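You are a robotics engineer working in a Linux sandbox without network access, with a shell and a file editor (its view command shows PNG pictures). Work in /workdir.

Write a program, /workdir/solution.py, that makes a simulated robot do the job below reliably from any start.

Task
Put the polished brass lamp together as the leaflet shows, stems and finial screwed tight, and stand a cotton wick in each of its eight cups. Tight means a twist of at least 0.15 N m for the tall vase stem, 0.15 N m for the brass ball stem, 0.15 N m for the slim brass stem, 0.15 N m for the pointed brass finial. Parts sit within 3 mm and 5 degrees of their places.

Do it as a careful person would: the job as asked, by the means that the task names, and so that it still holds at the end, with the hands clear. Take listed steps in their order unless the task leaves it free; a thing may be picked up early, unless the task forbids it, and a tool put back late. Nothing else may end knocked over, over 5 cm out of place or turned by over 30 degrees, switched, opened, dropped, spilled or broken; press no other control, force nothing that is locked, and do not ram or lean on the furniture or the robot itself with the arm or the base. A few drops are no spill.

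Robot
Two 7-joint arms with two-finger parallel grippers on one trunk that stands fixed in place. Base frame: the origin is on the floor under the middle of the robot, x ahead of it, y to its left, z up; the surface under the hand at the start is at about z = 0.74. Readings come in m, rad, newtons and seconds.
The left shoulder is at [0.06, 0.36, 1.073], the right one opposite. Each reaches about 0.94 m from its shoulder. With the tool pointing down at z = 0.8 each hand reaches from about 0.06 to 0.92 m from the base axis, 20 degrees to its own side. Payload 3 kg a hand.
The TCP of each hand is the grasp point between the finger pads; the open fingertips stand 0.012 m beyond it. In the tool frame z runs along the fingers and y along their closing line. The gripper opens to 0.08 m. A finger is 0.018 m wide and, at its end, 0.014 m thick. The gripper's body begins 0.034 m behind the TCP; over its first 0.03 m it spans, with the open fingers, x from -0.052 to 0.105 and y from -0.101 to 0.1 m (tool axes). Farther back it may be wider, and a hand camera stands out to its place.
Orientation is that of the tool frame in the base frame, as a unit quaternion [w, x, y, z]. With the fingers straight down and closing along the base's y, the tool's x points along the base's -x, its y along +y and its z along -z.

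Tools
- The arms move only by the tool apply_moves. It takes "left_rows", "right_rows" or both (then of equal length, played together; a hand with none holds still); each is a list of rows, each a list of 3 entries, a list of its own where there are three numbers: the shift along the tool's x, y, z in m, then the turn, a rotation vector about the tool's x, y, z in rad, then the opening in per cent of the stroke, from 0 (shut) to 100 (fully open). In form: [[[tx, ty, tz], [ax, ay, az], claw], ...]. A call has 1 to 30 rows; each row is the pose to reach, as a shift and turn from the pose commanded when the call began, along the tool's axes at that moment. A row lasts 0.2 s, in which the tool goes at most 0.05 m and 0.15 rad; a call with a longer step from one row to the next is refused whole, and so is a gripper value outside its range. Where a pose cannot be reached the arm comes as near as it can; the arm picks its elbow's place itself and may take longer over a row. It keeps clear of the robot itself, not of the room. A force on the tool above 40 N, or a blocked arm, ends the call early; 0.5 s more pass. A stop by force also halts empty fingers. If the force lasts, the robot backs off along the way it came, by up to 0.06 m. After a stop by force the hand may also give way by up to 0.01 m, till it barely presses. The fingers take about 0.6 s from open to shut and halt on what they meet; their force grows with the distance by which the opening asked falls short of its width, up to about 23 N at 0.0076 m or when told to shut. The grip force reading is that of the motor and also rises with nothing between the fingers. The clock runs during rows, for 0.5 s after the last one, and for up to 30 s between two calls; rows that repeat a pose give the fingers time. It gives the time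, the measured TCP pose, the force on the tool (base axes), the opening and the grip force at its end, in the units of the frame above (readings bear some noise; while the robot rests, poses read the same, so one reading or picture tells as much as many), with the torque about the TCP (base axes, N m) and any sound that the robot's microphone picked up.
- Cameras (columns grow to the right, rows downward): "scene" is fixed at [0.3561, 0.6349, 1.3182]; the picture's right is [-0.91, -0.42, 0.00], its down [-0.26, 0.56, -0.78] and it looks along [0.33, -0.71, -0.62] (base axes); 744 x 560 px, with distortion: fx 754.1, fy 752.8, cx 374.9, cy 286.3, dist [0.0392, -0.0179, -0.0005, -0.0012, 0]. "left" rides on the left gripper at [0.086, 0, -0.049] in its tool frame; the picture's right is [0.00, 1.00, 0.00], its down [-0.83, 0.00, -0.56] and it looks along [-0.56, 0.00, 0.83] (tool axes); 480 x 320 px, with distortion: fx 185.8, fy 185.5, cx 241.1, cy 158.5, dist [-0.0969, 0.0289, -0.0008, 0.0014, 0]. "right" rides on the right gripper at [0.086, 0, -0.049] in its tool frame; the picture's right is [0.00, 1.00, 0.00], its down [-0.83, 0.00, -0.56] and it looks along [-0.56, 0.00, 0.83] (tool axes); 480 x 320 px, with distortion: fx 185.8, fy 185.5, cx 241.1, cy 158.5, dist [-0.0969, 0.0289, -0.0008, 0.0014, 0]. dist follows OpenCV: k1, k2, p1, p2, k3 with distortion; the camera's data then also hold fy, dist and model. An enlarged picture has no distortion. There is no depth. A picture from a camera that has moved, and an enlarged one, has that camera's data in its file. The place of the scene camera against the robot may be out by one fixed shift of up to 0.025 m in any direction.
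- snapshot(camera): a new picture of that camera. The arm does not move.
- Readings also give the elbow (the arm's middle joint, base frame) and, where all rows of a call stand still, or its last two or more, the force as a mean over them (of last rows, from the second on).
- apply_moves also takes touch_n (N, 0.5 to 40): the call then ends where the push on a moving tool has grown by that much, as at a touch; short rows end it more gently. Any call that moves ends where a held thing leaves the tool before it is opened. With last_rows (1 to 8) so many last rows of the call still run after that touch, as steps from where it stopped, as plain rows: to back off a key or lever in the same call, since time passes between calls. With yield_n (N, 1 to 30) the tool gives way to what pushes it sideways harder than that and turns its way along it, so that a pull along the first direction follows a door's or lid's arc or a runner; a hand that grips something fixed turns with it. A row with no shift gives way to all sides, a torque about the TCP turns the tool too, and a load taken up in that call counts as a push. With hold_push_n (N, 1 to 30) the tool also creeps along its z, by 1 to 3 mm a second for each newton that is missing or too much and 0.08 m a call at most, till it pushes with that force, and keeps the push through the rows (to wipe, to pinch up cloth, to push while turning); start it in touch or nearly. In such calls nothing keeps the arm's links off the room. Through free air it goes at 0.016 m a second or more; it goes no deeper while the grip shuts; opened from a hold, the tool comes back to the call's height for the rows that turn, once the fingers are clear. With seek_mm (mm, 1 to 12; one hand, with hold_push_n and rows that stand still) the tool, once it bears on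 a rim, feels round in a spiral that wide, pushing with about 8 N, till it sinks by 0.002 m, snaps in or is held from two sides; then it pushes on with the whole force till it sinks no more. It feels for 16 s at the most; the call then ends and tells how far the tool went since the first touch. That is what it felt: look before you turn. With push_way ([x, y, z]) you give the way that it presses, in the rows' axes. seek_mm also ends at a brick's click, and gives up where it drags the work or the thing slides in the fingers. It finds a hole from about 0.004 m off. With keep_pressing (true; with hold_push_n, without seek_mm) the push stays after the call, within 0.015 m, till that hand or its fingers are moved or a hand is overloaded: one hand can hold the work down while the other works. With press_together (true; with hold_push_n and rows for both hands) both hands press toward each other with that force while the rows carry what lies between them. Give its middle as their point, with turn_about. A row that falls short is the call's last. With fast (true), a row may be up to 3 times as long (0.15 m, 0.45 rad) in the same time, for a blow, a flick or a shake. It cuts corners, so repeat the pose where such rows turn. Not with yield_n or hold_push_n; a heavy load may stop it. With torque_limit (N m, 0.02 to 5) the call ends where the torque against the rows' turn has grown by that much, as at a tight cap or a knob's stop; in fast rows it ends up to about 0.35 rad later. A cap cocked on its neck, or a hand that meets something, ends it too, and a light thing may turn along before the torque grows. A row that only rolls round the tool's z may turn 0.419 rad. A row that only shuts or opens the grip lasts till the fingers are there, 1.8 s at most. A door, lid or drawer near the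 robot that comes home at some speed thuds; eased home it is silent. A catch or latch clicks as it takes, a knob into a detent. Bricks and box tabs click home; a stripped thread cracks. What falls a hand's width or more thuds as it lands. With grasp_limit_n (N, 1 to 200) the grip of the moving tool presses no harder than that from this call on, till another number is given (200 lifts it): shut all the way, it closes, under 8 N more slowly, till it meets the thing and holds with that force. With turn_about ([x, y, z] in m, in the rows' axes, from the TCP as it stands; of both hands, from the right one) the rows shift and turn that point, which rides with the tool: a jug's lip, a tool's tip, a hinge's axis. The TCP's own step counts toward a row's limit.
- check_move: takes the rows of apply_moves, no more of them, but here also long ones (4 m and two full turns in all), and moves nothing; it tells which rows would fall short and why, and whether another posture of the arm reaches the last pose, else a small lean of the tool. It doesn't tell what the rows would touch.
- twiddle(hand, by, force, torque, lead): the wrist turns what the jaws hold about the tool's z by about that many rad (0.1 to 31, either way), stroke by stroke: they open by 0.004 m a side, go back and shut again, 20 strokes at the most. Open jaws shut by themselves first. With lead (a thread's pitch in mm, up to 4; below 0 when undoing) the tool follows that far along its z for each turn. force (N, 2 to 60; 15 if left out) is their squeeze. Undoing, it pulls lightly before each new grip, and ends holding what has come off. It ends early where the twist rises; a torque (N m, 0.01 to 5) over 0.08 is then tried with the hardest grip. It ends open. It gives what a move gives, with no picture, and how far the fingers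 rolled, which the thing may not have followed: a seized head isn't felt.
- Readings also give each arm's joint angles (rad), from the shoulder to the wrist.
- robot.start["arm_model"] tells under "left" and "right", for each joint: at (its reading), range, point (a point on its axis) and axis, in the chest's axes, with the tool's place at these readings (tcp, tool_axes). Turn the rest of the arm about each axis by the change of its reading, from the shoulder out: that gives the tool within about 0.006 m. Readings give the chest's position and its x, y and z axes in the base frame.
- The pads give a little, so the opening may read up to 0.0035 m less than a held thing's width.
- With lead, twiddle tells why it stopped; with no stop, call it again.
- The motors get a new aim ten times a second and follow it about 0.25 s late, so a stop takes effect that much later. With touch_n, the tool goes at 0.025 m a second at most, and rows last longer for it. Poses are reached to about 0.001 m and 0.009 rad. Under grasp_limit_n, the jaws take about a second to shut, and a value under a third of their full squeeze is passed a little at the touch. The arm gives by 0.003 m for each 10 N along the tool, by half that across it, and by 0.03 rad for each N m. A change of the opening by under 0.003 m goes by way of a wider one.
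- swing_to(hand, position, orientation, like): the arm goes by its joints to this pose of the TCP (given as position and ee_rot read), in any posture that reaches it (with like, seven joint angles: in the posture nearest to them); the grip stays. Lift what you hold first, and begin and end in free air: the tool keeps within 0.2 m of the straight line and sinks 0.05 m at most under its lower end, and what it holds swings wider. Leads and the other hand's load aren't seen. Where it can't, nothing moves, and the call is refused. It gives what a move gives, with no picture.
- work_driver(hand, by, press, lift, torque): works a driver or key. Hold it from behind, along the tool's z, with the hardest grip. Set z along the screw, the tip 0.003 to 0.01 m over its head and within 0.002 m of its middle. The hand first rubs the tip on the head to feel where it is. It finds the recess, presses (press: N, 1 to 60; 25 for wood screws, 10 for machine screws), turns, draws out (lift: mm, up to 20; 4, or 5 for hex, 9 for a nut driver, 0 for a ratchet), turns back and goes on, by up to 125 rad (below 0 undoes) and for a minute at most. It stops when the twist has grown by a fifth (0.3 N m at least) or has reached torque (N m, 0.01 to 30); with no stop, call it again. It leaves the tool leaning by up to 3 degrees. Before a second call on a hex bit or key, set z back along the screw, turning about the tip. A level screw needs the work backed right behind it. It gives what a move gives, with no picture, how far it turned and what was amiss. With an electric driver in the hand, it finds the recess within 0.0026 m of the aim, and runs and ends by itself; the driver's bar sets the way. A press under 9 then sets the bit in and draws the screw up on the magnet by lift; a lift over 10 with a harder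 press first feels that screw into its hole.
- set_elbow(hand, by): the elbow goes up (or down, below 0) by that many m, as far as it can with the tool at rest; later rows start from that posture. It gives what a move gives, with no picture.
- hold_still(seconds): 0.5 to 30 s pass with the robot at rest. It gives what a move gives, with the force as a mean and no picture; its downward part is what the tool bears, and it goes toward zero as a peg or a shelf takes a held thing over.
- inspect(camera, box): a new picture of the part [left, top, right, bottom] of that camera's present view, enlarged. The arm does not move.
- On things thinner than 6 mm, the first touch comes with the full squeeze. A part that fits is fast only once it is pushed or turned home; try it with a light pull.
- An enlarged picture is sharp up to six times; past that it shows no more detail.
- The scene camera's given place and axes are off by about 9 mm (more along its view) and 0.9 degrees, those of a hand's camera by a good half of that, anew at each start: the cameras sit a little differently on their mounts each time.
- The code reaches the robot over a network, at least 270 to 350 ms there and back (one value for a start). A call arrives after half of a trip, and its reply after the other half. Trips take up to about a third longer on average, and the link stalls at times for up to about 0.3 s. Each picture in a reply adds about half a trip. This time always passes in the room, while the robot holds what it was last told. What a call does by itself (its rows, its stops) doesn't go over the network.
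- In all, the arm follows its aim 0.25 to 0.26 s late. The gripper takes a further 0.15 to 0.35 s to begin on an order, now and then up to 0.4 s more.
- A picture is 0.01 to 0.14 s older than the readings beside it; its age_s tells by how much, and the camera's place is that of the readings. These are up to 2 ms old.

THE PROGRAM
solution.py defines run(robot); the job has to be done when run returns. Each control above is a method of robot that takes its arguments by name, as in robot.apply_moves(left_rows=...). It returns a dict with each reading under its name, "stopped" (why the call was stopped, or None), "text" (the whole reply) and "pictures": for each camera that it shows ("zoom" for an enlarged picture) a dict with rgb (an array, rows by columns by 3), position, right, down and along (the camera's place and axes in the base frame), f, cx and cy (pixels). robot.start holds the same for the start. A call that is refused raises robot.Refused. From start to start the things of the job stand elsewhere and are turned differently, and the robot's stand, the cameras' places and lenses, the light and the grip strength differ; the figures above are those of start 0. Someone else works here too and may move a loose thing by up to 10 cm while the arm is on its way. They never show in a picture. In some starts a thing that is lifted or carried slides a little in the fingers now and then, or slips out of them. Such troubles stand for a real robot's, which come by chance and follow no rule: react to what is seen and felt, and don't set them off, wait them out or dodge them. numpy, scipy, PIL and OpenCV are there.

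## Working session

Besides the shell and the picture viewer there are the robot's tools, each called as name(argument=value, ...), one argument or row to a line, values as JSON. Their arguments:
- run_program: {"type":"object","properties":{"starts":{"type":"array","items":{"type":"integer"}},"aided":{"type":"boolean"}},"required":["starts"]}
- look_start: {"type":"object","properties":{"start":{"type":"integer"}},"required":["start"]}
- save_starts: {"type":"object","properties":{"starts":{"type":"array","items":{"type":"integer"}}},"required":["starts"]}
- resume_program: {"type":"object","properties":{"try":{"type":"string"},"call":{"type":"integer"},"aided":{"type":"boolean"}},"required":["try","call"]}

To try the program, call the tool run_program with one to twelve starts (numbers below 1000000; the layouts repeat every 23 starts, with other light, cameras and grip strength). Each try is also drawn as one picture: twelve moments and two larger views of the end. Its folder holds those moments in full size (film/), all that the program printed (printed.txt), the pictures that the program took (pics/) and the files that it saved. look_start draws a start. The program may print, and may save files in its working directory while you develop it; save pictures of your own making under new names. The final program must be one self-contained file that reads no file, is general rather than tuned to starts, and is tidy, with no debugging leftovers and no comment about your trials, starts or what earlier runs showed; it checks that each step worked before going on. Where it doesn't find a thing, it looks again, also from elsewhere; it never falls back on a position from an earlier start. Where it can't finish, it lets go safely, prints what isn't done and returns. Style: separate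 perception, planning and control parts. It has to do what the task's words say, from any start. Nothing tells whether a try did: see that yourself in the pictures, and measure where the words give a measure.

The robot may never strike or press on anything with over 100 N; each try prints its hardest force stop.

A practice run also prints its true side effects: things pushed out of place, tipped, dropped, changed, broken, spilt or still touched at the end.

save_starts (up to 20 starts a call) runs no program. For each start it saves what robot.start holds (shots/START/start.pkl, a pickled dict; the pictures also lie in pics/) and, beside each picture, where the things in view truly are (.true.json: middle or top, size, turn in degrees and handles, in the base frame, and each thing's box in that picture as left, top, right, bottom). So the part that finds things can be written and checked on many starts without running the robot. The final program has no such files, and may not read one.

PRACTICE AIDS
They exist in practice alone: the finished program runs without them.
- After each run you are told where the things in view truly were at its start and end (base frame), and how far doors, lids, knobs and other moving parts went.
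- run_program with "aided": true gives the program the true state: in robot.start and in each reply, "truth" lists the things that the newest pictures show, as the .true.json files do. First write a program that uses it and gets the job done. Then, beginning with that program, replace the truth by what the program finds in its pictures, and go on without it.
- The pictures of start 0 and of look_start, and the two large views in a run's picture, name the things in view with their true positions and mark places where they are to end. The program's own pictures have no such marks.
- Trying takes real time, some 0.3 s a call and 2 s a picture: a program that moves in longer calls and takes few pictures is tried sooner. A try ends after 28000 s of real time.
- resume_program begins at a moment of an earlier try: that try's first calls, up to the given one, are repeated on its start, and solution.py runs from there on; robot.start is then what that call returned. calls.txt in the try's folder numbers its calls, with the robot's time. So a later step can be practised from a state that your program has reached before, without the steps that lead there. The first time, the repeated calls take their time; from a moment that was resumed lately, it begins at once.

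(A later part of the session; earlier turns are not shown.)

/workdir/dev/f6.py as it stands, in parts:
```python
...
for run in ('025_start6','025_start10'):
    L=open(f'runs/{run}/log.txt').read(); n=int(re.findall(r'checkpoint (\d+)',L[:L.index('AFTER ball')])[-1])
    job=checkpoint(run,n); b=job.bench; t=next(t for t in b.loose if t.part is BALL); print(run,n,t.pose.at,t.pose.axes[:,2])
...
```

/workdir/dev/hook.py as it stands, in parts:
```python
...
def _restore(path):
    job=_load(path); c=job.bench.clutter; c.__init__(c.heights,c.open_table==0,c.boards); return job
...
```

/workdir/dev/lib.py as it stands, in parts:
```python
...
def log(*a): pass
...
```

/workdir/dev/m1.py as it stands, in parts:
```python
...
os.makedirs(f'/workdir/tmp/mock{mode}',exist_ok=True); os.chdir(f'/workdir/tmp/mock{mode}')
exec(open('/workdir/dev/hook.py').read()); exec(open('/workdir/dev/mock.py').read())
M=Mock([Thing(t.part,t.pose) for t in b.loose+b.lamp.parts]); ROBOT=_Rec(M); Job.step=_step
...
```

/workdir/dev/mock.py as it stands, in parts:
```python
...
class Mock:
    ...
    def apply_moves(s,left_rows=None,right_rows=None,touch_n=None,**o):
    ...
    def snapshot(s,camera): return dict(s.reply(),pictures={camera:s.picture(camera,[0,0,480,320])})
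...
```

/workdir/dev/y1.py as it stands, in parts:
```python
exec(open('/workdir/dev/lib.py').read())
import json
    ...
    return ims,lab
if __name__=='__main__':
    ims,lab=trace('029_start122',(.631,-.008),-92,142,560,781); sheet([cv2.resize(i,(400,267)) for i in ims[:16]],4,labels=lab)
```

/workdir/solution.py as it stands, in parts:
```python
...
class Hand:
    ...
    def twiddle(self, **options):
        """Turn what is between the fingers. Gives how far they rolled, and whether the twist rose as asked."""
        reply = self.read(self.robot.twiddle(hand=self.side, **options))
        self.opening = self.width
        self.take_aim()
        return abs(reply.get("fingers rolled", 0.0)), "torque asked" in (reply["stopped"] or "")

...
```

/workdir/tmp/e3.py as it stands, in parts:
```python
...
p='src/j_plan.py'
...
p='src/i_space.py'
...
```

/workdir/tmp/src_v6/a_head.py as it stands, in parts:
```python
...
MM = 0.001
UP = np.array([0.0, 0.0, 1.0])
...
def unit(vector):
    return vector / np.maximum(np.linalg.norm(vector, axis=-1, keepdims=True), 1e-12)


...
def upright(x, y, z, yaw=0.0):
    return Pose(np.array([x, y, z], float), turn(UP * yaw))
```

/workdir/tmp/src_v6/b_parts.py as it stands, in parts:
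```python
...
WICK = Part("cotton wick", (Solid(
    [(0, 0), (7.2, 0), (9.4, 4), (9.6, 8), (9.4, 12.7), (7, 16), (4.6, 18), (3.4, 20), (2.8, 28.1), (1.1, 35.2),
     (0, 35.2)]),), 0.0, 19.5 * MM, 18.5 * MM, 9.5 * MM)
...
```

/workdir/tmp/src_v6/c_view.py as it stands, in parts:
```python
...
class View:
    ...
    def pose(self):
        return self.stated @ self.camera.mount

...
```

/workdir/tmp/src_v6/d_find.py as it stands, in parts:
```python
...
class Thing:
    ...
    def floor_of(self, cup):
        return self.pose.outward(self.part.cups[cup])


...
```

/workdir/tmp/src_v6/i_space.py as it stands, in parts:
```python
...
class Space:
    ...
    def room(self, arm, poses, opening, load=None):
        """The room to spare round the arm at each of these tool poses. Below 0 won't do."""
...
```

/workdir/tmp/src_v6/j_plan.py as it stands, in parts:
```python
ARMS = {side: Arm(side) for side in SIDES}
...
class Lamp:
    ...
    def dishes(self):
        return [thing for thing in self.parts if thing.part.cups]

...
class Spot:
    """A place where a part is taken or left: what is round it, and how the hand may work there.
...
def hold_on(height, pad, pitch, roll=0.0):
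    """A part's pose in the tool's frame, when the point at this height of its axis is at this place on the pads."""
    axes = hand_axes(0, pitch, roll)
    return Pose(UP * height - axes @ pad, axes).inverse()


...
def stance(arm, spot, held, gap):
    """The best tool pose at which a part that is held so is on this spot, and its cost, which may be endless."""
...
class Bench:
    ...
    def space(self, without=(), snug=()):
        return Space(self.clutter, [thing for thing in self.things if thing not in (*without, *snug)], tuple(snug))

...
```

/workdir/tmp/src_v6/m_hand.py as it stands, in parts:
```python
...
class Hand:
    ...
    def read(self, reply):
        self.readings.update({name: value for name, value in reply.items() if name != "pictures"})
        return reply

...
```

```bash
cd /workdir && sed -n '83,135p;185,262p;275,345p' src/j_plan.py; grep -n "def confirm" -A28 src/p_scout.py; grep -n "def find_again" -A32 src/p_scout.py
```

```text
@dataclass
class Spot:
    """A place where a part is taken or left: what is round it, and how the hand may work there.

    The yaws are turns about the part's own axis. Shunned are tool poses that have gone wrong before.
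    """

    pose: Pose
    space: Space
    shunned: list
    lift: float = HOVER
    yaws: np.ndarray = field(default_factory=lambda: YAWS)
    most_pitch: float = np.pi
    most_lean: float = 0.0
    twiddled: bool = False


@dataclass
class Hold:
    """A way to have a part between the fingers: its pose in the tool's frame before they shut, and after."""

    before: Pose
    after: Pose
    width: float
    pitch: float
    cost: float

    @property
    def gap(self):
        """The opening with which the fingers pass down beside the part."""
        return min(self.width + 0.014, FULL_OPENING)

    @property
    def thin(self):
        return self.width < 0.01


@dataclass
class Grasp:
    """A way to take a part: by which arm, with which hold, at which tool pose, and from how far above it."""

    arm: Arm
    hold: Hold
    pose: Pose
    lift: float
    cost: float


def hold_on(height, pad, pitch, roll=0.0):
    """A part's pose in the tool's frame, when the point at this height of its axis is at this place on the pads."""
    axes = hand_axes(0, pitch, roll)
    return Pose(UP * height - axes @ pad, axes).inverse()

    """The best tool pose at which a part that is held so is on this spot, and its cost, which may be endless."""
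    poses = [spot.pose @ Pose(np.zeros(3), axes) @ held.inverse() for axes in turn(np.outer(spot.yaws, UP))]
    lifts = np.linspace(0, spot.lift, 2 + int(spot.lift / 0.035))
    spare = np.min([arm.ease([pose.shifted(UP * lift) for pose in poses]) for lift in lifts[[0, -1]]], axis=0)
    for lift in lifts:
        left = np.flatnonzero(spare > 0)
        if len(left):
            room = spot.space.room(arm, [poses[i].shifted(UP * lift) for i in left], gap)
            spare[left] = np.minimum(spare[left], room)
    if spot.twiddled:
        spare = ndimage.minimum_filter1d(spare, 11, mode="wrap")
    turned = np.array([wrap(Pose(pose.at, pose.axes @ FINGERS_DOWN).yaw - arm.bearing(pose.at)) for pose in poses])
    tightness = 40 * np.maximum(0.02 - spare, 0) + 150 * np.maximum(2 * spot.space.give - spare, 0)
    costs = np.where(spare > 0, tightness + 0.08 * abs(turned), np.inf)
    at, axes = stacked(poses)
    sight_room = spot.space.sight_room(at + axes @ EYE + UP * 0.036, spot.pose.at + UP * 0.018) - spot.space.give
    costs += 20 * np.clip(0.008 - sight_room, 0, 0.016)
    for other, pose in spot.shunned:
        if other is arm:
            alike = np.linalg.norm(at - pose.at, axis=1) / 0.03 + np.linalg.norm(axes - pose.axes, axis=(1, 2)) / 0.8
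            costs += np.maximum(1 - alike, 0)
    return costs.min() + 0.3 * apart(spot.pose.at, arm.shoulder), poses[costs.argmin()]


def footing(arm, part, spot, held, gap):
    """Like a stance, but where the hand can't get low enough, the part may be left leaning to rock upright.

    Gives the cost, the tool pose and the hold that an upright part in its place would have.
    """
    for lean in np.arange(0, spot.most_lean + 1e-6, 0.09):
        axes = turn([0, lean * np.sign(held.axes[0, 2]), 0]) @ held.axes
        meant = Pose(held.at - axes[:, 2] * part.base_radius * np.sin(lean), axes)
        cost, pose = stance(arm, spot, meant, gap)
        if cost < np.inf:
            return cost + 4 * lean, pose, meant
    return np.inf, None, None


def find_grasp(part, source, target=None, holds=None):
    """The best way to take a part from one spot so that the same grip sets it on another, or None."""
    best = None
    for hold, arm in itertools.product(holds or usual_holds(part), ARMS.values()):
        if (best and best.cost < hold.cost + 0.4) or (target and abs(hold.pitch) > target.most_pitch):
            continue
        cost, pose = stance(arm, source, hold.before, hold.gap)
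        cost += hold.cost
        if target and cost < (best.cost if best else np.inf):
            cost += footing(arm, part, target, hold.after, hold.gap)[0]
        if cost < (best.cost if best else np.inf):
            best = Grasp(arm, hold, pose, source.lift, cost)
    return best


@dataclass
class Bench:
    """All that is known of the table, and the choices that follow from it.

    The extent is where the parts stood at first. Taken are places that seemed free and were not.
    """

    clutter: Clutter
    loose: list = field(default_factory=list)
    lamp: Lamp = field(default_factory=lambda: Lamp([]))
    extent: np.ndarray = None
    shunned: list = field(default_factory=list)
    taken: list = field(default_factory=list)

    @property
    def things(self):
        return self.loose + self.lamp.things

    @property
    def missing(self):
        """The parts of which it is not known where they are."""
        parts = list(ALL_PARTS)
        for thing in self.things:
            parts.remove(thing.part)
        return parts
    def put_on(self, thing, yaw):
        """Note that a part has gone over the lamp's stud."""
        thing.pose = upright(*self.lamp.perch(thing.part), yaw)
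        self.forget(thing)
        self.lamp.parts.append(thing)

    def space(self, without=(), snug=()):
        return Space(self.clutter, [thing for thing in self.things if thing not in (*without, *snug)], tuple(snug))

    def hiding(self, thing):
        """What may hide a thing from a hand's camera."""
        return [other.model for other in self.things
                if other is not thing and apart(other.middle, thing.middle) < other.part.radius + 0.07
                and other.ends[:, 2].max() > thing.pose.at[2] + 3 * MM] + list(self.clutter.boards)

    def spot_of(self, thing):
        """The spot where a thing is. A dish is taken with the camera between two cups, what lies with level fingers."""
        under = [dish for dish in self.things
                 if any(np.linalg.norm(floor - dish.pose.inward(thing.pose.at)) < 0.02 for floor in dish.part.cups)]
        spot = Spot(thing.pose, self.space(snug=[thing, *under]), self.shunned, 0.06 if under else HOVER)
        if thing.fallen:
            spot.yaws = np.arctan2(thing.pose.axes[2, 1], thing.pose.axes[2, 0]) + np.array([0, np.pi])
        elif thing.part.cups:
            sector = 2 * np.pi / len(thing.part.cups)
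            spot.yaws = YAWS[abs(wrap(YAWS, sector)) < sector / 2 - 0.43]
        return spot

    def spot_for(self, thing, base):
        """The spot on the table where a thing would stand at this base. It may sit a little deep in the hand."""
        part = thing.part
        return Spot(Pose(base), self.space([thing], [Thing(part, Pose(base - UP * 2 * MM))]), self.shunned,
                    0.05 if part is FOOT else HOVER,
                    most_lean=0.72 * np.arctan2(part.base_radius, part.balance) if part.balance else 0.0)

    def seat_for(self, thing):
        """The spot on the lamp's top for its next part. A cup of the upper dish goes over one of the lower."""
        seat, part = self.lamp.seat, thing.part
        space = self.space([thing], [self.lamp.parts[-1], self.lamp.stem])
        yaws = self.lamp.dishes[0].pose.yaw + np.arange(15) * 2 * np.pi / 15 if part is DISH3 else YAWS
        return Spot(Pose(seat), space, self.shunned, self.lamp.tip[2] - seat[2] + 0.04, yaws, 0.0,
                    twiddled=bool(part.lead))

    def screwing_grasp(self, arm):
        """The way for an arm to turn the lamp's top part. Its cost may be endless."""
        top, hold = self.lamp.parts[-1], usual_holds(self.lamp.parts[-1].part)[0]
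        spot = Spot(top.pose, self.space(snug=self.lamp.parts[-3:]), self.shunned, 0.05, twiddled=True)
        cost, pose = stance(arm, spot, hold.before, hold.gap)
        return Grasp(arm, hold, pose, spot.lift, cost)

    def cup_for(self, thing, dish, cup):
        """The spot for a wick in one of a dish's cups."""
        pose = Pose(dish.floor_of(cup))
        return Spot(pose, self.space([thing], [dish, Thing(WICK, pose)]), self.shunned, 0.05, most_pitch=0.8)

    def ahead(self, part, lamp):
        """The bench as it will be when this part's turn comes, if the lamp is built where this one stands."""
        count = len(BRASS_PARTS) if part is WICK else BRASS_PARTS.index(part)
        gone = BRASS_PARTS[:BRASS_PARTS.index(SLIM) if part is WICK else count]
        return replace(self, loose=[thing for thing in self.loose if thing.part not in gone], lamp=lamp.grown(count))

    def handy(self, thing, lamp, base=None):
        """Tell whether one easy grip will bring a thing to the lamp, from where it is or from this base."""
        later = self.ahead(thing.part, lamp)
        source = later.spot_of(thing) if base is None else later.spot_for(thing, base)
        if source.pose.tilt > 0.3 or apart(source.pose.at, lamp.seat) < FOOT.radius + thing.part.radius + 0.012:
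            return False
        grasp = find_grasp(thing.part, source)
        if grasp is None or grasp.cost > (1.3 if base is None else 0.9):
            return False
        targets = ([later.cup_for(thing, later.lamp.dishes[1], cup) for cup in range(len(DISH3.cups))]
                   if thing.part is WICK else [later.seat_for(thing)])
151:    def confirm(self, thing):
152-        """Look at a thing from up to two sides and correct its pose. Tells whether it is about where it was."""
153-        may_have_fallen = thing.part.balance and thing not in self.bench.lamp.parts
154-        for hand in self.visit(self.bench.vantages(thing, 2)):
155-            pose, support = locate(thing, hand.zoom_on([thing], 0.025), 0.02, self.bench.hiding(thing))
156-            note("confirm", thing, pose, support)
157-            if support > enough(thing.part) + (0.2 if may_have_fallen else 0.08):
158-                self.bench.place(thing, pose)
159-                return True
160-        return False
161-
162-    def find_lamp(self):
163-        """Find the lamp anew, from high above. It is the largest brass thing that is not known to be something else."""
164-        bench, foot = self.bench, self.bench.lamp.parts[0]
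165-        views = self.sweep([(arm, pose.shifted(UP * 0.07)) for arm, pose in all_posts()])
166-        for view in views:
167-            view.blockers += [*bench.clutter.boards, Cover(view, bench.loose)]
168-        for spot, _ in sorted(brass_spots(views), key=lambda found: -found[1])[:3]:
169-            nearest = sorted(views, key=lambda view: apart(view.pose.at, spot))[:5]
170-            bench.place(foot, best_match(FOOT, [Pose(spot)], nearest, 0.03)[1])
171-            if self.confirm(foot) or self.confirm(bench.lamp.stem):
172-                return
173-        raise Hopeless("the lamp was not found again")
174-
175-    def find_on_stud(self, thing):
176-        """See whether the lamp's next part has dropped onto the stud. If it has, it counts as put on."""
177-        bench, lamp, before = self.bench, self.bench.lamp, thing.pose
178-        if thing.part is not lamp.next_part or apart(before.at, lamp.seat) > 0.06:
179-            return False
191:    def find_again(self, thing):
192-        """Find a thing that is not where it was. What was on the lamp counts as on it unless it turns up elsewhere."""
193-        bench, lamp = self.bench, self.bench.lamp
194-        if thing in lamp.parts:
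195-            self.find_lamp()
196-        if thing is lamp.parts[0] or self.find_on_stud(thing) or self.confirm(thing) or thing in lamp.parts[:-1]:
197-            return
198-        before = Lamp(list(lamp.parts), dict(lamp.wicks))
199-        lamp.parts = [other for other in lamp.parts if other is not thing]
200-        bench.forget(thing)
201-        count = bench.missing.count(thing.part)
202-        self.search_round(thing.pose.at)
203-        if bench.missing.count(thing.part) == count:
204-            lamp.parts, lamp.wicks = before.parts, before.wicks
```

```bash
cd /workdir && sed -n '135,184p' src/j_plan.py; sed -n '1,112p' src/i_space.py; grep -n "def hand_axes" -A8 src/*.py; sed -n '136,176p' src/b_parts.py
```

```text
@cache
def usual_holds(part):
    """Holds on a part that stands. From above, the fingertips are as low at any pitch. Flat holds reach farther."""
    holds = []
    for pitch in (0.0, 0.2, -0.2, 0.4, -0.4, 0.55, -0.6, 0.7, -0.75, 0.85, -0.9, -1.05, -1.2, -1.35):
        rise = 0.012 * (np.cos(pitch) - 1) + 0.009 * abs(np.sin(pitch)) if abs(pitch) < 1 else -3 * MM
        pose = hold_on(part.grip_height + rise, np.zeros(3), pitch)
        holds.append(Hold(pose, pose, part.grip_width, pitch, 1.2 * abs(pitch)))
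    return holds


@cache
def tip_holds():
    """Holds on a wick's thin end, for cramped places. The wick straightens up between rolled fingers as they shut."""
    pad = UP * 7 * MM
    holds = [Hold(hold_on(0.028, pad, pitch, roll), hold_on(0.028, pad, pitch), 6 * MM, pitch,
                  1.0 + 0.4 * abs(pitch) + 0.4 * abs(roll))
             for pitch in (0.0, 0.15, -0.15, 0.3, -0.3, -0.5, -0.75, -1.0) for roll in (0.0, 0.3, -0.3, 0.5, -0.5)]
    return sorted(holds, key=lambda hold: hold.cost)


def cross_holds(part, height, pitches, depths, cost):
    """Holds across a part at this height of its axis, with the camera to either side, in which it clears the palm."""
    width, holds = part.width_between(height - 8 * MM, height + 8 * MM), []
    for pitch, side, depth in itertools.product(pitches, (1, -1), depths):
        pose = hold_on(height, UP * depth, side * pitch)
        if (distance_from([Thing(part, pose)], GRIPPER_BALLS[:, :3]) - GRIPPER_BALLS[:, 3]).min() > 6 * MM:
            holds.append(Hold(pose, pose, width, side * pitch, cost + 30 * depth))
    return holds


@cache
def side_holds(part):
    """Holds on a part that lies, from which the hand can stand it up. The vase would swing if held by its belly."""
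    heights = [0.049 if part is VASE else part.balance + 3 * MM] + [0.026] * (part is WICK)
    return [hold for rank, height in enumerate(heights)
            for hold in cross_holds(part, height, (0.8, 0.95, 1.1, 1.25, 1.4, 1.57), (4 * MM, 8 * MM), 0.5 * rank)]


@cache
def lying_holds(part):
    """Holds by which a part that lies can be lifted out of a cramped place. Those nearest its balance are best."""
    heights = part.balance + np.array([3, -3, -9, -15]) * MM
    return [hold for rank, height in enumerate(heights[heights > 6 * MM])
            for hold in cross_holds(part, height, (1.25, 1.57, 1.9, 2.15), (5 * MM,), 0.4 * rank)]


def stance(arm, spot, held, gap):


FAR = 0.13


class NoWay(Trouble):
    """There is no free way to a pose."""


@cache
def envelope(part):
    """Distances from all that a part sweeps when it is spun, by height and radius, a millimetre to a cell."""
    free = np.ones((int((part.height + 2 * FAR) / MM), int((part.radius + FAR) / MM)), np.uint8)
    for solid in part.solids:
        offset = np.hypot(*solid.at[:2])
        outline = np.r_[solid.outline, solid.outline * (-1, 1)] + (offset, solid.at[2] + FAR)
        if offset:
            outline = cv2.convexHull(np.r_[outline, outline + (SPOUT, 0)].astype(np.float32))[:, 0]
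        cv2.fillPoly(free, [np.round(outline / MM).astype(np.int32)], 0)
    return (ndimage.distance_transform_edt(free) - ndimage.distance_transform_edt(1 - free)).astype(np.float32) * MM


def distance_from(things, points):
    """How far each point is from the nearest of these things, up to FAR."""
    nearest = np.full(points.shape[:-1], FAR)
    for thing in things:
        table = envelope(thing.part)
        near = ((points - thing.middle) ** 2).sum(-1) < (np.hypot(thing.part.radius, thing.part.height / 2) + FAR) ** 2
        if near.any():
            local = thing.pose.inward(points[near])
            rows = np.clip((local[:, 2] + FAR) / MM + 0.5, 0, len(table) - 1).astype(int)
            columns = np.minimum(np.hypot(local[:, 0], local[:, 1]) / MM + 0.5, table.shape[1] - 1).astype(int)
            nearest[near] = np.minimum(nearest[near], table[rows, columns])
    return nearest


class Clutter:
    """All that stands on the table and is no part of the lamp: leaflets, and a map of heights for the rest."""

    TALLEST = 0.29

    def __init__(self, heights=None, rough=None, boards=()):
        self.heights = np.full(area_grid(CELL, 0).shape[:2], self.TALLEST) if heights is None else heights
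        self.boards = boards
        self.open_table = ndimage.distance_transform_edt(self.heights == 0 if rough is None else ~rough) * CELL
        levels = np.arange(0, self.heights.max() + FAR, CELL)
        free = (levels > self.heights[..., None]) | (self.heights[..., None] == 0)
        self.field = ((ndimage.distance_transform_edt(free) - 0.5) * CELL).astype(np.float32)

    @classmethod
    def mapped(cls, points, brightness, things):
        """Make the map from points on edges, and from the table's brightness, which gives away flat things."""
        grid = area_grid(CELL, TABLE_Z)
        keep, bright = points[:, 2] > TABLE_Z + 4 * MM, brightness > 0.25
        for thing in things:
            keep &= ((apart(points, thing.pose.at) > thing.part.radius + 0.017)
                     | (points[:, 2] > TABLE_Z + thing.part.height + 0.022))
            if thing.part is not WICK:
                bright &= apart(grid, thing.pose.at) > thing.part.radius + 0.01
        boards = find_boards(points[keep])
        for board in boards:
            keep &= ~board.holds(points)
        points = points[keep]
        points = points[cKDTree(points).query_ball_point(points, 0.012, return_length=True) >= 18]
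        heights = np.zeros(grid.shape[:2])
        cells = np.minimum(np.round((points[:, :2] - AREA[0]) / CELL), np.array(heights.shape) - 1).astype(int)
        np.maximum.at(heights, tuple(cells.T), points[:, 2] - TABLE_Z)
        rough = (heights > 0) | ndimage.binary_opening(bright, np.ones((7, 7)))
        rough = ndimage.binary_fill_holes(ndimage.binary_closing(rough, iterations=3) | rough)
        for board in boards:
            rough |= board.distance(grid) < CELL / 2
        heights = ndimage.grey_closing(heights, size=(3, 3))
        return cls(heights * (heights > 0.016), rough, boards)

    def distance(self, points):
        cells = (points - (*AREA[0], TABLE_Z)) / CELL
        inside = np.clip(cells, 0, np.array(self.field.shape) - 1)
        within = ndimage.map_coordinates(self.field, inside.reshape(-1, 3).T, order=1).reshape(points.shape[:-1])
        return np.min([within + np.linalg.norm(cells - inside, axis=-1) * CELL]
                      + [board.distance(points) for board in self.boards], axis=0)

    def bare_within(self, points):
        """How far from these points the table is bare."""
        cells = (points[..., :2] - AREA[0]) / CELL
        return ndimage.map_coordinates(self.open_table, cells.reshape(-1, 2).T, order=1).reshape(points.shape[:-1])

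    def ground(self, point):
        """Where a thing stands at this point. What covers the table there is taken to be a tray."""
        return on_table(point) + UP * 4 * MM * (self.bare_within(point) < MM)


@dataclass
class Space:
    """What a hand has to keep clear of.

    Snug things are those that the fingers work on: they may come close. The give is how much of its usual room the
    hand may do without beside the clutter.
    """

    clutter: Clutter
    things: list
    snug: tuple = ()
    give: float = 0.0

    def distance(self, points):
        return np.minimum(self.clutter.distance(points) + self.give, distance_from(self.things, points))

    def room(self, arm, poses, opening, load=None):
        """The room to spare round the arm at each of these tool poses. Below 0 won't do."""
        at, axes = stacked(poses)
        fingers = finger_balls(round(opening, 3))
        balls = np.concatenate([GRIPPER_BALLS, fingers] + ([] if load is None else [load]))
src/h_arm.py:13:def hand_axes(yaw, pitch=0.0, roll=0.0):
src/h_arm.py-14-    """Tool axes. At no yaw the camera is on the robot's side. A pitch above 0 lowers the camera, a roll one finger."""
src/h_arm.py-15-    return turn(UP * yaw) @ turn([roll, 0, 0]) @ turn([0, -pitch, 0]) @ FINGERS_DOWN
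src/h_arm.py-16-
src/h_arm.py-17-
src/h_arm.py-18-def stacked(poses):
src/h_arm.py-19-    return np.array([pose.at for pose in poses]), np.array([pose.axes for pose in poses])
src/h_arm.py-20-
src/h_arm.py-21-


def dish(name, bowl, count, ring, bore):
    """An oil dish: a hub in a bowl, with cups round its rim. The cups' spouts are left out."""
    hub = [(15.9, 8), (12.9, 11.4), (12.7, 28), (bore / 2, 28), (bore / 2, 0)]
    angles = np.arange(count) * 2 * np.pi / count
    places = [np.array([ring * np.cos(angle), ring * np.sin(angle), CUP_BASE]) * MM for angle in angles]
    solids = [Solid([(bore / 2, 0)] + bowl + hub)]
    solids += [Solid(CUP, place, (angle, 1.15)) for place, angle in zip(places, angles)]
    floors = tuple(place + UP * CUP[-1][1] * MM for place in places)
    return Part(name, tuple(solids), 28 * MM, 33.5 * MM, 25.4 * MM, cups=floors)


SPOUT = 7.5 * MM
CUP_BASE = 12.4
CUP = [(0, 0), (9.1, 0), (12.9, 2.3), (15.1, 9.1), (12.6, 9.1), (11.3, 2.8), (0, 2.8)]

FOOT = Part("lamp foot", (Solid(
    [(0, 0), (67.8, 0), (68, 4.4), (62.4, 5.7), (62.4, 10.9), (56.1, 15.1), (47, 22), (38, 28.5), (31, 34.5),
     (28.5, 39), (29.5, 40.5), (31, 42), (30.2, 45)] + stud(12, 45, 76)),), 45 * MM, 61 * MM, 12 * MM)
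COLLAR = Part("bell collar", (Solid(
    [(6.3, 0), (27.9, 0), (27.9, 7.2), (24, 13.8), (17.1, 20), (6.3, 20), (6.3, 0)]),), 20 * MM, 14 * MM, 56 * MM)
VASE = Part("tall vase stem", (Solid(
    [(0, 0), (15.7, 0), (15.7, 4), (14.4, 7.1), (14.8, 10), (17.7, 19.1), (18.4, 23.9), (17.6, 29), (16.6, 35),
     (13.9, 46), (12, 54), (12.5, 56.5), (16, 58.5), (16.1, 65)] + stud(10, 65, 90)),),
    65 * MM, 62 * MM, 32 * MM, 32 * MM, 1.75, 3)
RING = Part("flat ring", (Solid(
    [(5.3, 0), (25, 0), (26.9, 1.8), (27.6, 5.2), (28, 9), (27.3, 11.2), (21, 13), (14, 14), (5.3, 14), (5.3, 0)]),),
    14 * MM, 14 * MM, 56 * MM)
BALL = Part("ball stem", (Solid(
    [(0, 0), (14.8, 0), (15, 3), (16.6, 5.9), (20.5, 11.9), (21.3, 15.9), (21.6, 20), (21.5, 24), (20.1, 28),
     (16.4, 34), (14.6, 36.8), (16.1, 40)] + stud(8, 40, 79)),), 40 * MM, 47 * MM, 32 * MM, 22 * MM, 1.5, 3)
DISH5 = dish("five-cup dish", [(18, 0), (34, 5), (45, 12), (50, 17.7), (51.4, 20.5), (47.8, 20.5), (43, 14.5),
                               (35, 10.5), (25, 8.5)], 5, 62, 8.1)
SLIM = Part("slim stem", (Solid(
    [(0, 0), (12.7, 0), (12.7, 6), (11.4, 9), (11.2, 25.1), (12.8, 28.2), (13.6, 31), (13.1, 33.9), (11.2, 37),
     (11.4, 54), (12.5, 56.5), (14.8, 58.5), (15.2, 62)] + stud(6, 62, 101)),),
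    62 * MM, 68 * MM, 30 * MM, 34 * MM, 1.25, 3)
DISH3 = dish("three-cup dish", [(15, 0), (23, 5), (29, 12), (33, 17.9), (34.4, 20.5), (30.6, 20.5), (28, 14.5),
                                (24, 10.5), (20, 8.5)], 3, 45, 6.0)
FINIAL = Part("finial", (Solid(
```

```bash
cd /workdir && grep -l RESUME dev/*.py; cat dev/x22.py | head -30 | cut -c1-200; for s in 82 77 71; do echo == $s; awk '/^> screwed fin/{f=1} f' runs/026_start$s/log.txt | grep -E "checkpoint|^> (confirm|WICK|screwed)" | head -8 | cut -c1-150; done; awk '/^> PART fin/{f=1} f' runs/026_start82/log.txt | grep -E "checkpoint|twidd" | head -7 | cut -c1-260; grep -n "def vantages" -A26 src/j_plan.py; grep -n "def visit" -A16 src/p_scout.py; grep -n "def call" -A10 src/p_scout.py
```

```text
dev/hook.py
dev/x20.py


# dev: lift lying stems by their thin ends
_TN={BALL:'brass ball stem',VASE:'tall vase stem',SLIM:'slim brass stem',FINIAL:'pointed brass finial'}
def _tr(robot,part):
    t=next((t for t in robot.truth if t['name']==_TN[part]),None); return t and (t['centre'],t['tilt'])
def run(robot):
    job=Job(robot); job.scout.survey(); b=job.bench; job.choose_site()
    for part in (VASE,BALL,SLIM,FINIAL):
        thing=next(t for t in b.loose if t.part is part)
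        grasp=find_grasp(part,b.spot_of(thing))
        if not grasp or abs(grasp.hold.pitch)>.45: log('SKIP',part.name); continue
        w=job.worker(grasp.arm); hand=w.hand; arm=hand.arm
        P=area_grid(.01,TABLE_Z).reshape(-1,3); P=P[(P[:,0]>.36)&(P[:,0]<.6)&(abs(P[:,1])<.3)&(P[:,1]*arm.sign>-.05)]
        room=np.minimum(distance_from([t for t in b.things if t is not thing],P+UP*.01),b.clutter.bare_within(P)); place=P[room.argmax()]
        log('PLACE',part.name,place,room.max())
        for inside,slant,pace in ((.006,0,.01),(.012,0,.02),(.009,.5,.02),(.018,.25,.02)):
            try:
                if not thing.fallen:
                    grasp=find_grasp(part,replace(b.spot_of(thing),yaws=YAWS),holds=usual_holds(part)[:3])
                    w=job.worker(grasp.arm); hand=w.hand; w.take(thing,grasp)
                    pose=Pose(place+UP*.022+np.array([.035,0,0]),turn(UP*np.pi)@turn([0,1.0,0]))
                    tool=min((pose@Pose(np.zeros(3),turn(UP*a))@hand.held.inverse() for a in YAWS),key=lambda p:abs(p.axes[2,1])*5-p.axes[2,0]*-1)
                    hand.enter(tool,UP*.1,b.space([thing])); hand.feel(tool.shifted(-UP*.015),3); w.let_go(); hand.withdraw()
                    robot.hold_still(seconds=3); thing.pose=Pose(place)
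                    hand.travel(Pose(place+UP*.25,hand_axes(0)),b.space()); v=hand.look()
                    c=np.array(_tr(robot,part)[0]); log('LAID',_tr(robot,part)); spot=on_table(c)
                    ps=[best_match(part,[p],[v],.03) for p in postures(part,spot,True)]; ps=[Thing(part,p) for s,p in sorted(ps,key=lambda r:-r[0])[:5]]
                    v=hand.zoom_on(ps,.02); s,f=max((recognise(t,v) for t in ps),key=lambda r:r[0]); thing.pose=f.pose; log('FOUND',s,thing.middle,thing.pose.tilt)
                    if not thing.fallen: continue
== 82
> screwed finial[ 628.6  -40.9 1042. ] True True
== checkpoint 562 cpu 196
> confirm five-cup_dish[628.9 -40.6 924. ] P[627.8 -41.  924. ][ 0.   0.  39.7] 0.6825
== checkpoint 564 cpu 197
> confirm three-cup_dish[ 627.8  -41.  1014. ] P[ 627.   -41.3 1014. ][ 0.   0.  60.9] 0.706
== checkpoint 566 cpu 198
> WICK cotton_wick[ 751.3 -357.7  744. ] right 0 0.8685
== checkpoint 587 cpu 201
== 77
> screwed finial[ 647.2    6.9 1042. ] True True
== checkpoint 608 cpu 198
> confirm five-cup_dish[651.2   4.  924. ] P[647.6   6.6 924. ][  0.    0.  -23.7] 0.623
== checkpoint 610 cpu 200
> confirm three-cup_dish[ 647.6    6.6 1014. ] P[ 646.9    6.6 1014. ][  0.    0.  -45.8] 0.7297
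== checkpoint 612 cpu 201
> WICK cotton_wick[ 797.9 -239.2  740. ] right 0 1.399
== checkpoint 633 cpu 203
== 71
> screwed finial[ 498.4   78.1 1042. ] True True
== checkpoint 637 cpu 197
> confirm five-cup_dish[498.6  77.7 924. ] P[498.2  79.5 924. ][ 0.   0.  39.2] 0.6584
== checkpoint 640 cpu 198
> confirm three-cup_dish[ 498.2   79.5 1014. ] P[ 498.2   79.  1014. ][ 0.   0.  88.9] 0.6523
== checkpoint 642 cpu 199
> WICK cotton_wick[ 723.4 -356.4  740. ] right -0.2 0.8536
== checkpoint 664 cpu 202
== checkpoint 550 cpu 196
#553 1576s twidd r n0 [0.6283, -0.0411, 1.0778] F [-1.1, -0.2, 0.3] w 0.0473 0.0 {'hand': 'right', 'by': 15, 'force': 15, 'torque': 0.18, 'lead': 1.0} ['fingers rolled: 14.992', 'strokes: 7']
#555 1633s twidd r n0 [0.6282, -0.0407, 1.0752] F [-0.7, 0.3, -0.8] w 0.0469 0.1 {'hand': 'right', 'by': 15, 'force': 15, 'torque': 0.18, 'lead': 1.0} ['fingers rolled: 14.992', 'strokes: 6']
#557 1685s twidd r n0 [0.6278, -0.0415, 1.0746] F [-0.4, 0.0, -0.4] w 0.0462 0.1 {'hand': 'right', 'by': 9, 'force': 60, 'torque': 0.18, 'lead': 1.0} ['fingers rolled: 7.697', 'strokes: 5', 'stopped: the twist at the wrist rose to the torque asked for']
#559 1700s twidd r n0 [0.6285, -0.0407, 1.074] F [-0.6, 0.6, 0.4] w 0.0469 0.1 {'hand': 'right', 'by': 1, 'force': 60, 'torque': 0.25, 'lead': 1.0} ['fingers rolled: 0.017', 'strokes: 2', 'stopped: the twist at the wrist rose to the torque asked for']
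== checkpoint 562 cpu 196
== checkpoint 564 cpu 197
451:    def vantages(self, thing, count):
452-        """Pairs of an arm and a tool pose from which a thing shows well, each from another side."""
453-        space, options = self.space(), []
454-        offsets = ((-0.03, 0, 0.13), (0.06, 0, 0.16), (-0.14, 0, 0.13), (-0.17, 0, 0.06))
455-        for arm, offset in itertools.product(ARMS.values(), offsets):
456-            poses = [Pose(thing.middle - axes @ offset, axes) for axes in map(hand_axes, YAWS[::3])]
457-            for pose, ease, room in zip(poses, arm.ease(poses), space.room(arm, poses, FULL_OPENING)):
458-                if ease > 0.01 and room > 0.015:
459-                    eye = pose.outward(EYE)
460-                    cost = 30 * max(0.012 - space.sees(eye, thing), 0) + np.linalg.norm(eye - thing.middle)
461-                    options.append((cost + 0.1 * apart(pose.at, arm.shoulder), eye, arm, pose))
462-        chosen = []
463-        for _, eye, arm, pose in sorted(options, key=lambda option: option[0]):
464-            if len(chosen) < count and all(np.linalg.norm(eye - other.outward(EYE)) > 0.12 for _, other in chosen):
465-                chosen.append((arm, pose))
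466-        return chosen
467-
468-
469-def posts(arm, yaw=0.0, offset=0.0):
470-    """Tool poses from which one hand looks over its half of the table."""
471-    poses = []
472-    for row, x in enumerate((0.42, 0.55, 0.68, 0.79)):
473-        for y in (0.12, 0.3, 0.48)[::-1 if row % 2 == 0 else 1]:
474-            poses.append(Pose(np.array([x + offset, arm.sign * (y - offset), 1.08]), hand_axes(yaw * arm.sign)))
475-    return [pose for pose, ease in zip(poses, arm.ease(poses)) if ease > 0.006]
476-
477-
39:    def visit(self, stops):
40-        """Go to each of these pairs of an arm and a tool pose that can be got to, and yield the hand there."""
41-        return filter(None, itertools.starmap(self.go_to, self.open_stops(stops)))
42-
43-    def sweep(self, stops):
44-        return [hand.look() for hand in self.visit(stops)]
45-
46-    def calibrate_from_afar(self, things):
47-        """Learn the cameras' mounts from enlarged pictures of the largest parts."""
48-        marks = sorted((thing for thing in things if thing.part not in (COLLAR, RING)),
49-                       key=lambda thing: -thing.part.radius)
50-        sightings = []
51-        for hand in self.visit([(arm, pose) for arm in list(ARMS.values())[::-1] for pose in calibration_posts(arm)]):
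52-            view = hand.preview()
53-            seen = [mark for mark in marks if in_sight(view, mark.pose.at, 30) == 1
54-                    and np.linalg.norm(mark.pose.at - view.pose.at) < 0.56]
55-            sightings += [(hand.zoom_on([mark], 0.02), mark) for mark in seen[:2]]
13:    def call(self, arm):
14-        """Send the other hand to its rest, and give this arm's hand."""
15-        for hand in self.hands.values():
16-            if hand.arm is not arm:
17-                self.rest(hand)
18-        return self.hands[arm.side]
19-
20-    def open_stops(self, stops):
21-        """Those pairs of an arm and a tool pose at which there is room for the hand and its load."""
22-        def free(arm, pose):
23-            hand = self.hands[arm.side]
```

```bash
cd /workdir && sed -n '108,128p' src/i_space.py; sed -n '22,52p' src/h_arm.py; grep -n RESUME dev/x20.py | cut -c1-250; cat > dev/y2.py <<'E'
exec(open('/workdir/dev/lib.py').read())
os.makedirs('/workdir/tmp/y',exist_ok=True); os.chdir('/workdir/tmp/y'); exec(open('/workdir/dev/hook.py').read())
import re
def after_finial(s):
    L=open(f'/workdir/runs/026_start{s}/log.txt').read(); L=L[L.index('> screwed fin'):]; L=L[:L.index('> WICK')]
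    n=re.findall(r'checkpoint (\d+)',L)[-1]; return n,_restore(f'/workdir/runs/026_start{s}/ck{n}.z')
if __name__=='__main__':
  for s in (82,71):
    n,j=after_finial(s); b=j.bench; d=b.lamp.dishes[1]; print(s,n,np.degrees(b.lamp.twist))
    for cup in range(3):
      for pitch in (0,.2,-.2,.35,-.35,.5,-.5,.65,-.65,.8,-.8):
        rim=d.floor_of(cup)
        hold=hold_on(6*MM,UP*7*MM,pitch)
        sp=Spot(upright(*rim,d.pose.yaw+cup*2*np.pi/3),b.space([d]),[],.05,np.array([0,np.pi]))
        r=[stance(a,sp,hold,.046) for a in ARMS.values()]
        if min(c for c,_ in r)<np.inf: print(cup,pitch,[(round(float(c),2),round(float(sp.space.room(a,[p],.046)[0])*1e3,1), round(float(unit((rim-d.pose.at)*(1,1,0))@p.axes[:,0]),2)) for a,(c,p) in zip(ARMS.values(),r)])
E
python dev/y2.py
```

```text
    def room(self, arm, poses, opening, load=None):
        """The room to spare round the arm at each of these tool poses. Below 0 won't do."""
        at, axes = stacked(poses)
        fingers = finger_balls(round(opening, 3))
        balls = np.concatenate([GRIPPER_BALLS, fingers] + ([] if load is None else [load]))
        centres = np.concatenate([arm.link_balls(at, axes), at[:, None] + balls[:, :3] @ axes.swapaxes(1, 2)], axis=1)
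        radii, slack = np.concatenate([arm.FOREARM[:, 2:], balls[:, 3:]]).T
        room = (self.distance(centres) - radii - slack).min(1)
        body = len(arm.FOREARM) + len(GRIPPER_BALLS)
        above = centres[..., 2] - TABLE_Z - radii - slack
        near = np.minimum((distance_from(self.snug, centres[:, :body]) - radii[:body] - 0.5 * MM).min(1),
                          above[:, body:body + len(fingers)].min(1) + MM)
        return np.min([room, above[:, :body].min(1), np.where(near < 0, near, FAR)], axis=0)

    def sight_room(self, eyes, point):
        """How far the lines of sight from these eyes to a point stay from all that is in the way."""
        return self.distance(np.linspace(point + unit(eyes - point) * 0.015, eyes, 40)).min(0)

    def sees(self, eye, thing):
        others = [other for other in self.things if other is not thing]
        return float(replace(self, things=others).sight_room(eye, thing.middle))
def ball_box(corner, opposite, radius, slack):
    """Fill a box (mm) with balls. Each row is a centre, a radius and the room that the ball wants round it."""
    spans = []
    for low, high in zip(np.minimum(corner, opposite), np.maximum(corner, opposite)):
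        inner = max(high - low - 2 * radius, 0)
        spans.append((low + high) / 2 + np.linspace(-inner / 2, inner / 2, int(np.ceil(inner / radius / 1.2)) + 1))
    return np.array([(*centre, radius, slack) for centre in itertools.product(*spans)]) * MM


@cache
def finger_balls(opening):
    half = opening / 2 / MM
    boxes = [ball_box((-9, side * half, -10), (9, side * (half + 14), 12), 6, 2) for side in (-1, 1)]
    boxes += [ball_box((-11, side * (half + 2), -38), (11, side * (half + 26), -10), 10, 2) for side in (-1, 1)]
    return np.concatenate(boxes)


def load_balls(part, held):
    """Balls round a part that the hand holds at this pose."""
    radius = min(part.radius, 0.02)
    ring = [(part.radius - radius) * np.array([np.cos(angle), np.sin(angle), 0])
            for angle in np.linspace(0, 2 * np.pi, 1 + int(np.ceil((part.radius - radius) / 0.004)))]
    centres = np.array([point + UP * height for point in ring for height in np.arange(0.008, part.height, 0.02)])
    return np.c_[held.outward(centres), np.full((len(centres), 2), (radius, 0.0))]


GRIPPER_BALLS = np.concatenate([
    ball_box((-22, -101, -56), (22, 101, -34.5), 11, 4),
    ball_box((-31, -103, -122), (31, 103, -45), 31, 4),
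    ball_box((-53, -19, -88), (-28, 19, -45), 10, 4),
    ball_box((95, 0, -67), (95, 0, -67), 25, 4),
2:RESUME='/workdir/runs/021_start46/ck273.z'
82 566 -2.740904513938922
0 0 [(1.06, 8.7, -1.0), (0.98, 8.7, -1.0)]
0 -0.2 [(1.0, 8.4, -0.98), (0.91, 8.4, -0.98)]
0 0.35 [(0.74, 9.8, 0.94), (inf, -18.4, -0.94)]
0 -0.35 [(0.9, 6.4, -0.94), (1.03, 6.4, -0.94)]
0 0.5 [(0.33, 20.9, 0.88), (inf, -31.4, -0.88)]
0 -0.5 [(0.7, 11.0, -0.88), (inf, 11.0, -0.88)]
0 0.65 [(0.33, 31.2, 0.8), (inf, -33.0, -0.8)]
0 -0.65 [(0.39, 18.5, -0.8), (inf, 18.5, -0.8)]
0 0.8 [(0.33, 31.2, 0.7), (inf, -30.3, -0.7)]
0 -0.8 [(0.34, 28.5, -0.7), (inf, 28.5, -0.7)]
1 0 [(1.12, 8.7, -1.0), (1.12, 8.7, -1.0)]
1 -0.2 [(1.06, 8.4, -0.98), (1.05, 8.4, -0.98)]
1 0.35 [(0.66, 9.8, 0.94), (0.64, 9.8, 0.94)]
1 -0.35 [(0.96, 6.4, -0.94), (0.95, 6.4, -0.94)]
1 0.5 [(0.25, 20.9, 0.88), (0.23, 20.9, 0.88)]
1 -0.5 [(0.75, 11.0, -0.88), (0.75, 11.0, -0.88)]
1 0.65 [(0.25, 31.2, 0.8), (0.23, 31.2, 0.8)]
1 -0.65 [(0.45, 18.5, -0.8), (0.45, 18.5, -0.8)]
1 0.8 [(0.25, 31.2, 0.7), (0.23, 31.2, 0.7)]
1 -0.8 [(0.39, 28.5, -0.7), (0.4, 28.5, -0.7)]
2 0 [(0.98, 8.7, -1.0), (1.04, 8.7, -1.0)]
2 -0.2 [(inf, 8.4, -0.98), (0.98, 8.4, -0.98)]
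2 0.35 [(inf, -18.4, -0.94), (0.74, 9.8, 0.94)]
2 -0.35 [(inf, 6.4, -0.94), (0.88, 6.4, -0.94)]
2 0.5 [(inf, -31.4, -0.88), (0.33, 20.9, 0.88)]
2 -0.5 [(inf, 11.0, -0.88), (0.67, 11.0, -0.88)]
2 0.65 [(inf, -33.0, -0.8), (0.33, 31.2, 0.8)]
2 -0.65 [(inf, 18.5, -0.8), (0.37, 18.5, -0.8)]
2 0.8 [(inf, -30.3, -0.7), (0.33, 31.2, 0.7)]
2 -0.8 [(inf, 28.5, -0.7), (0.31, 28.5, -0.7)]
71 642 1.7377931765612726
0 0 [(inf, 8.7, -1.0), (0.98, 8.7, -1.0)]
0 -0.2 [(inf, 8.4, -0.98), (0.92, 8.4, -0.98)]
0 0.35 [(0.65, 9.8, 0.94), (inf, -18.4, -0.94)]
0 -0.35 [(0.87, 6.4, -0.94), (0.81, 6.4, -0.94)]
0 0.5 [(0.24, 20.9, 0.88), (inf, -31.4, -0.88)]
0 -0.5 [(0.67, 11.0, -0.88), (0.61, 11.0, -0.88)]
0 0.65 [(0.24, 31.2, 0.8), (inf, -33.0, -0.8)]
0 -0.65 [(0.37, 18.5, -0.8), (inf, 18.5, -0.8)]
0 0.8 [(0.24, 31.2, 0.7), (inf, -30.3, -0.7)]
0 -0.8 [(0.31, 28.5, -0.7), (inf, 28.5, -0.7)]
1 0 [(1.04, 8.7, -1.0), (1.13, 8.7, -1.0)]
1 -0.2 [(0.97, 8.4, -0.98), (1.06, 8.4, -0.98)]
1 0.35 [(0.65, 9.8, 0.94), (0.61, 9.8, 0.94)]
1 -0.35 [(0.87, 6.4, -0.94), (0.96, 6.4, -0.94)]
1 0.5 [(0.24, 20.9, 0.88), (0.2, 20.9, 0.88)]
1 -0.5 [(0.67, 11.0, -0.88), (0.76, 11.0, -0.88)]
1 0.65 [(0.24, 31.2, 0.8), (0.32, 31.2, 0.8)]
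1 -0.65 [(0.37, 18.5, -0.8), (0.52, 18.5, -0.8)]
1 0.8 [(0.64, 31.2, 0.7), (0.53, 31.2, 0.7)]
1 -0.8 [(0.31, 28.5, -0.7), (0.73, 28.5, -0.7)]
2 0 [(0.9, 8.7, -1.0), (1.02, 8.7, -1.0)]
2 -0.2 [(0.83, 8.4, -0.98), (0.95, 8.4, -0.98)]
2 0.35 [(0.83, 9.8, 0.94), (0.75, 9.8, 0.94)]
2 -0.35 [(0.73, 6.4, -0.94), (0.85, 6.4, -0.94)]
2 0.5 [(0.42, 20.9, 0.88), (0.34, 20.9, 0.88)]
2 -0.5 [(0.53, 11.0, -0.88), (0.65, 11.0, -0.88)]
2 0.65 [(0.42, 31.2, 0.8), (0.34, 31.2, 0.8)]
2 -0.65 [(0.23, 18.5, -0.8), (0.35, 18.5, -0.8)]
2 0.8 [(0.79, 31.2, 0.7), (0.34, 31.2, 0.7)]
2 -0.8 [(0.54, 28.5, -0.7), (0.29, 28.5, -0.7)]
```

```bash
cd /workdir && cat > dev/x23.py <<'E'
import numpy as np
from scipy.spatial.transform import Rotation
N={'brass lamp foot':'foot','tall vase stem':'vase','brass ball stem':'ball','five-cup oil dish':'d5','slim brass stem':'slim','three-cup oil dish':'d3','pointed brass finial':'fin'}
def run(robot):
    s=robot.start
    side=min(('left','right'),key=lambda k:abs(s[k+'_position'][1])); other='left' if side=='right' else 'right'
    home=np.array(s[side+'_position']); q=s[side+'_ee_rot']; R0=Rotation.from_quat(q[1:]+q[:1])
    def show(tag):
        T={}
        for c in (side,other):
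            for t in robot.snapshot(camera=c)['truth']:
                if t['name'] in N: T[N[t['name']]]=t['yaw']
        print(tag,' '.join(f'{k}{T[k]:.0f}' for k in N.values() if k in T))
    def tw(by,force,torque):
        r=robot.twiddle(hand=side,by=by,force=force,torque=torque,lead=float(np.sign(by)))
        q=r[side+'_ee_rot']; R=Rotation.from_quat(q[1:]+q[:1]); d=(home-np.array(r[side+'_position']))*(1,1,0)
        z=R.apply([0,0,1]); w=R.inv().apply(np.cross(z,[0,0,-1]))
        robot.apply_moves(**{side+'_rows':[[[0,0,0],[0,0,0],57],[R.inv().apply(d).tolist(),w.tolist(),57]]})
        show(f"{by} {force} {torque}: {r.get('fingers rolled'):.2f} {(r['stopped'] or '')[-22:]} z{r[side+'_position'][2]}|")
        return r['stopped']
    show('start')
    for _ in range(2): tw(15,15,.18)
    for _ in range(8):
        if tw(2.4,60,.18): break
    tw(1,60,.25)
    for _ in range(4):
        tw(-1.2,60,1.0); tw(3,60,.18); tw(1,60,.25)
E
cp dev/x23.py solution.py
```

```text
(no output)
```

resume_program(
  try="029_start122",
  call=613,
  aided=true,
)

```text
start 122: the program ran to its end; ended at 1980 s after 78 calls; force stops 0; side effects: none; picture: runs/030_start122/film.png
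truly, at the start (base frame, m): brass lamp foot middle [0.612, -0.046, 0.778], turned 2.0 degrees; brass bell collar middle [0.412, 0.051, 0.75], turned 4.0 degrees; flat brass ring middle [0.472, -0.277, 0.747], turned -37.0 degrees; five-cup oil dish middle [0.711, 0.185, 0.754], turned -86.0 degrees; three-cup oil dish middle [0.461, 0.199, 0.754], turned 157.0 degrees; cotton wick middle [0.471, 0.053, 0.757], turned 38.0 degrees; cotton wick middle [0.735, 0.008, 0.757], turned -83.0 degrees; cotton wick middle [0.488, 0.008, 0.757], turned 78.0 degrees; cotton wick middle [0.878, -0.299, 0.757], turned 170.0 degrees; cotton wick middle [0.73, -0.066, 0.757], turned 12.0 degrees; cotton wick middle [0.741, -0.169, 0.761], turned -26.0 degrees; cotton wick middle [0.8, -0.318, 0.757], turned 67.0 degrees; cotton wick middle [0.541, -0.181, 0.757], turned 21.0 degrees; tall vase stem middle [0.592, 0.172, 0.785], turned -152.0 degrees; brass ball stem middle [0.731, -0.436, 0.779], turned -72.0 degrees; slim brass stem middle [0.79, 0.342, 0.79], turned 5.0 degrees
truly, at the end (base frame, m): brass lamp foot middle [0.63, -0.008, 0.778], turned -4.0 degrees; brass bell collar middle [0.63, -0.009, 0.795], turned 9.0 degrees; flat brass ring middle [0.63, -0.008, 0.877], turned -19.0 degrees; five-cup oil dish middle [0.624, -0.009, 0.938], turned -91.0 degrees; three-cup oil dish middle [0.636, 0.001, 1.028], turned 147.0 degrees; cotton wick middle [0.61, 0.049, 0.956], turned 42.0 degrees; cotton wick middle [0.6, 0.229, 0.757], turned -2.0 degrees; cotton wick middle [0.678, 0.026, 0.956], turned 92.0 degrees; cotton wick middle [0.621, -0.299, 0.757], turned -81.0 degrees; cotton wick middle [0.677, -0.046, 0.956], turned -52.0 degrees; cotton wick middle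 [0.607, -0.066, 0.956], turned 39.0 degrees; cotton wick middle [0.8, -0.318, 0.757], turned 67.0 degrees; cotton wick middle [0.566, -0.007, 0.956], turned -4.0 degrees; tall vase stem middle [0.63, -0.008, 0.85], turned -180.0 degrees; brass ball stem middle [0.63, -0.008, 0.923], turned -42.0 degrees; slim brass stem middle [0.63, -0.008, 1.002], turned -46.0 degrees
start foot-4 vase-180 ball-42 d5-92 slim-45 d3148
15 15 0.18: 14.99  z1.0766| foot-4 vase-180 ball-42 d5-92 slim-45 d3148
15 15 0.18: 14.99  z1.0744| foot-4 vase-180 ball-42 d5-92 slim-45 d3148
2.4 60 0.18: 2.41  z1.0743| foot-4 vase-180 ball-42 d5-92 slim-45 d3148
2.4 60 0.18: 2.41  z1.0741| foot-4 vase-180 ball-42 d5-92 slim-45 d3148
2.4 60 0.18: 2.41  z1.0736| foot-4 vase-180 ball-42 d5-92 slim-45 d3148
2.4 60 0.18: 0.56 o the torque asked for z1.0735| foot-4 vase-180 ball-42 d5-92 slim-44 d3148
1 60 0.25: 0.02 o the torque asked for z1.0733| foot-4 vase-180 ball-42 d5-92 slim-44 d3149
-1.2 60 1.0: -1.20  z1.0734| foot-4 vase-180 ball-42 d5-91 slim23 d3-144
3 60 0.18: 1.12 o the torque asked for z1.0737| foot-4 vase-180 ball-42 d5-91 slim-42 d3151
1 60 0.25: 0.04 o the torque asked for z1.0733| foot-4 vase-179 ball-42 d5-91 slim-44 d3149
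-1.2 60 1.0: -1.20  z1.0736| foot-4 vase-179 ball-42 d5-91 slim24 d3-143
3 60 0.18: 1.12 o the torque asked for z1.0742| foot-4 vase-179 ball-41 d5-91 slim-41 d3152
1 60 0.25: 0.02 o the torque asked for z1.0742| foot-4 vase-179 ball-41 d5-91 slim-46 d3147
-1.2 60 1.0: -1.20  z1.0743| foot-4 vase-179 ball-41 d5-91 slim24 d3-144
3 60 0.18: 1.10 o the torque asked for z1.0746| foot-4 vase-179 ball-42 d5-91 slim-45 d3148
1 60 0.25: 0.02 o the torque asked for z1.0742| foot-4 vase-179 ball-41 d5-91 slim-46 d3146
-1.2 60 1.0: -1.20  z1.0744| foot-4 vase-179 ball-41 d5-91 slim23 d3-145
3 60 0.18: 1.12 o the torque asked for z1.0743| foot-4 vase-180 ball-42 d5-91 slim-42 d3151
1 60 0.25: 0.04 o the torque asked for z1.0741| foot-4 vase-180 ball-42 d5-91 slim-46 d3147
```

```bash
cd /workdir && cp tmp/solution_final_v2.py solution.py
```

```text
(no output)
```

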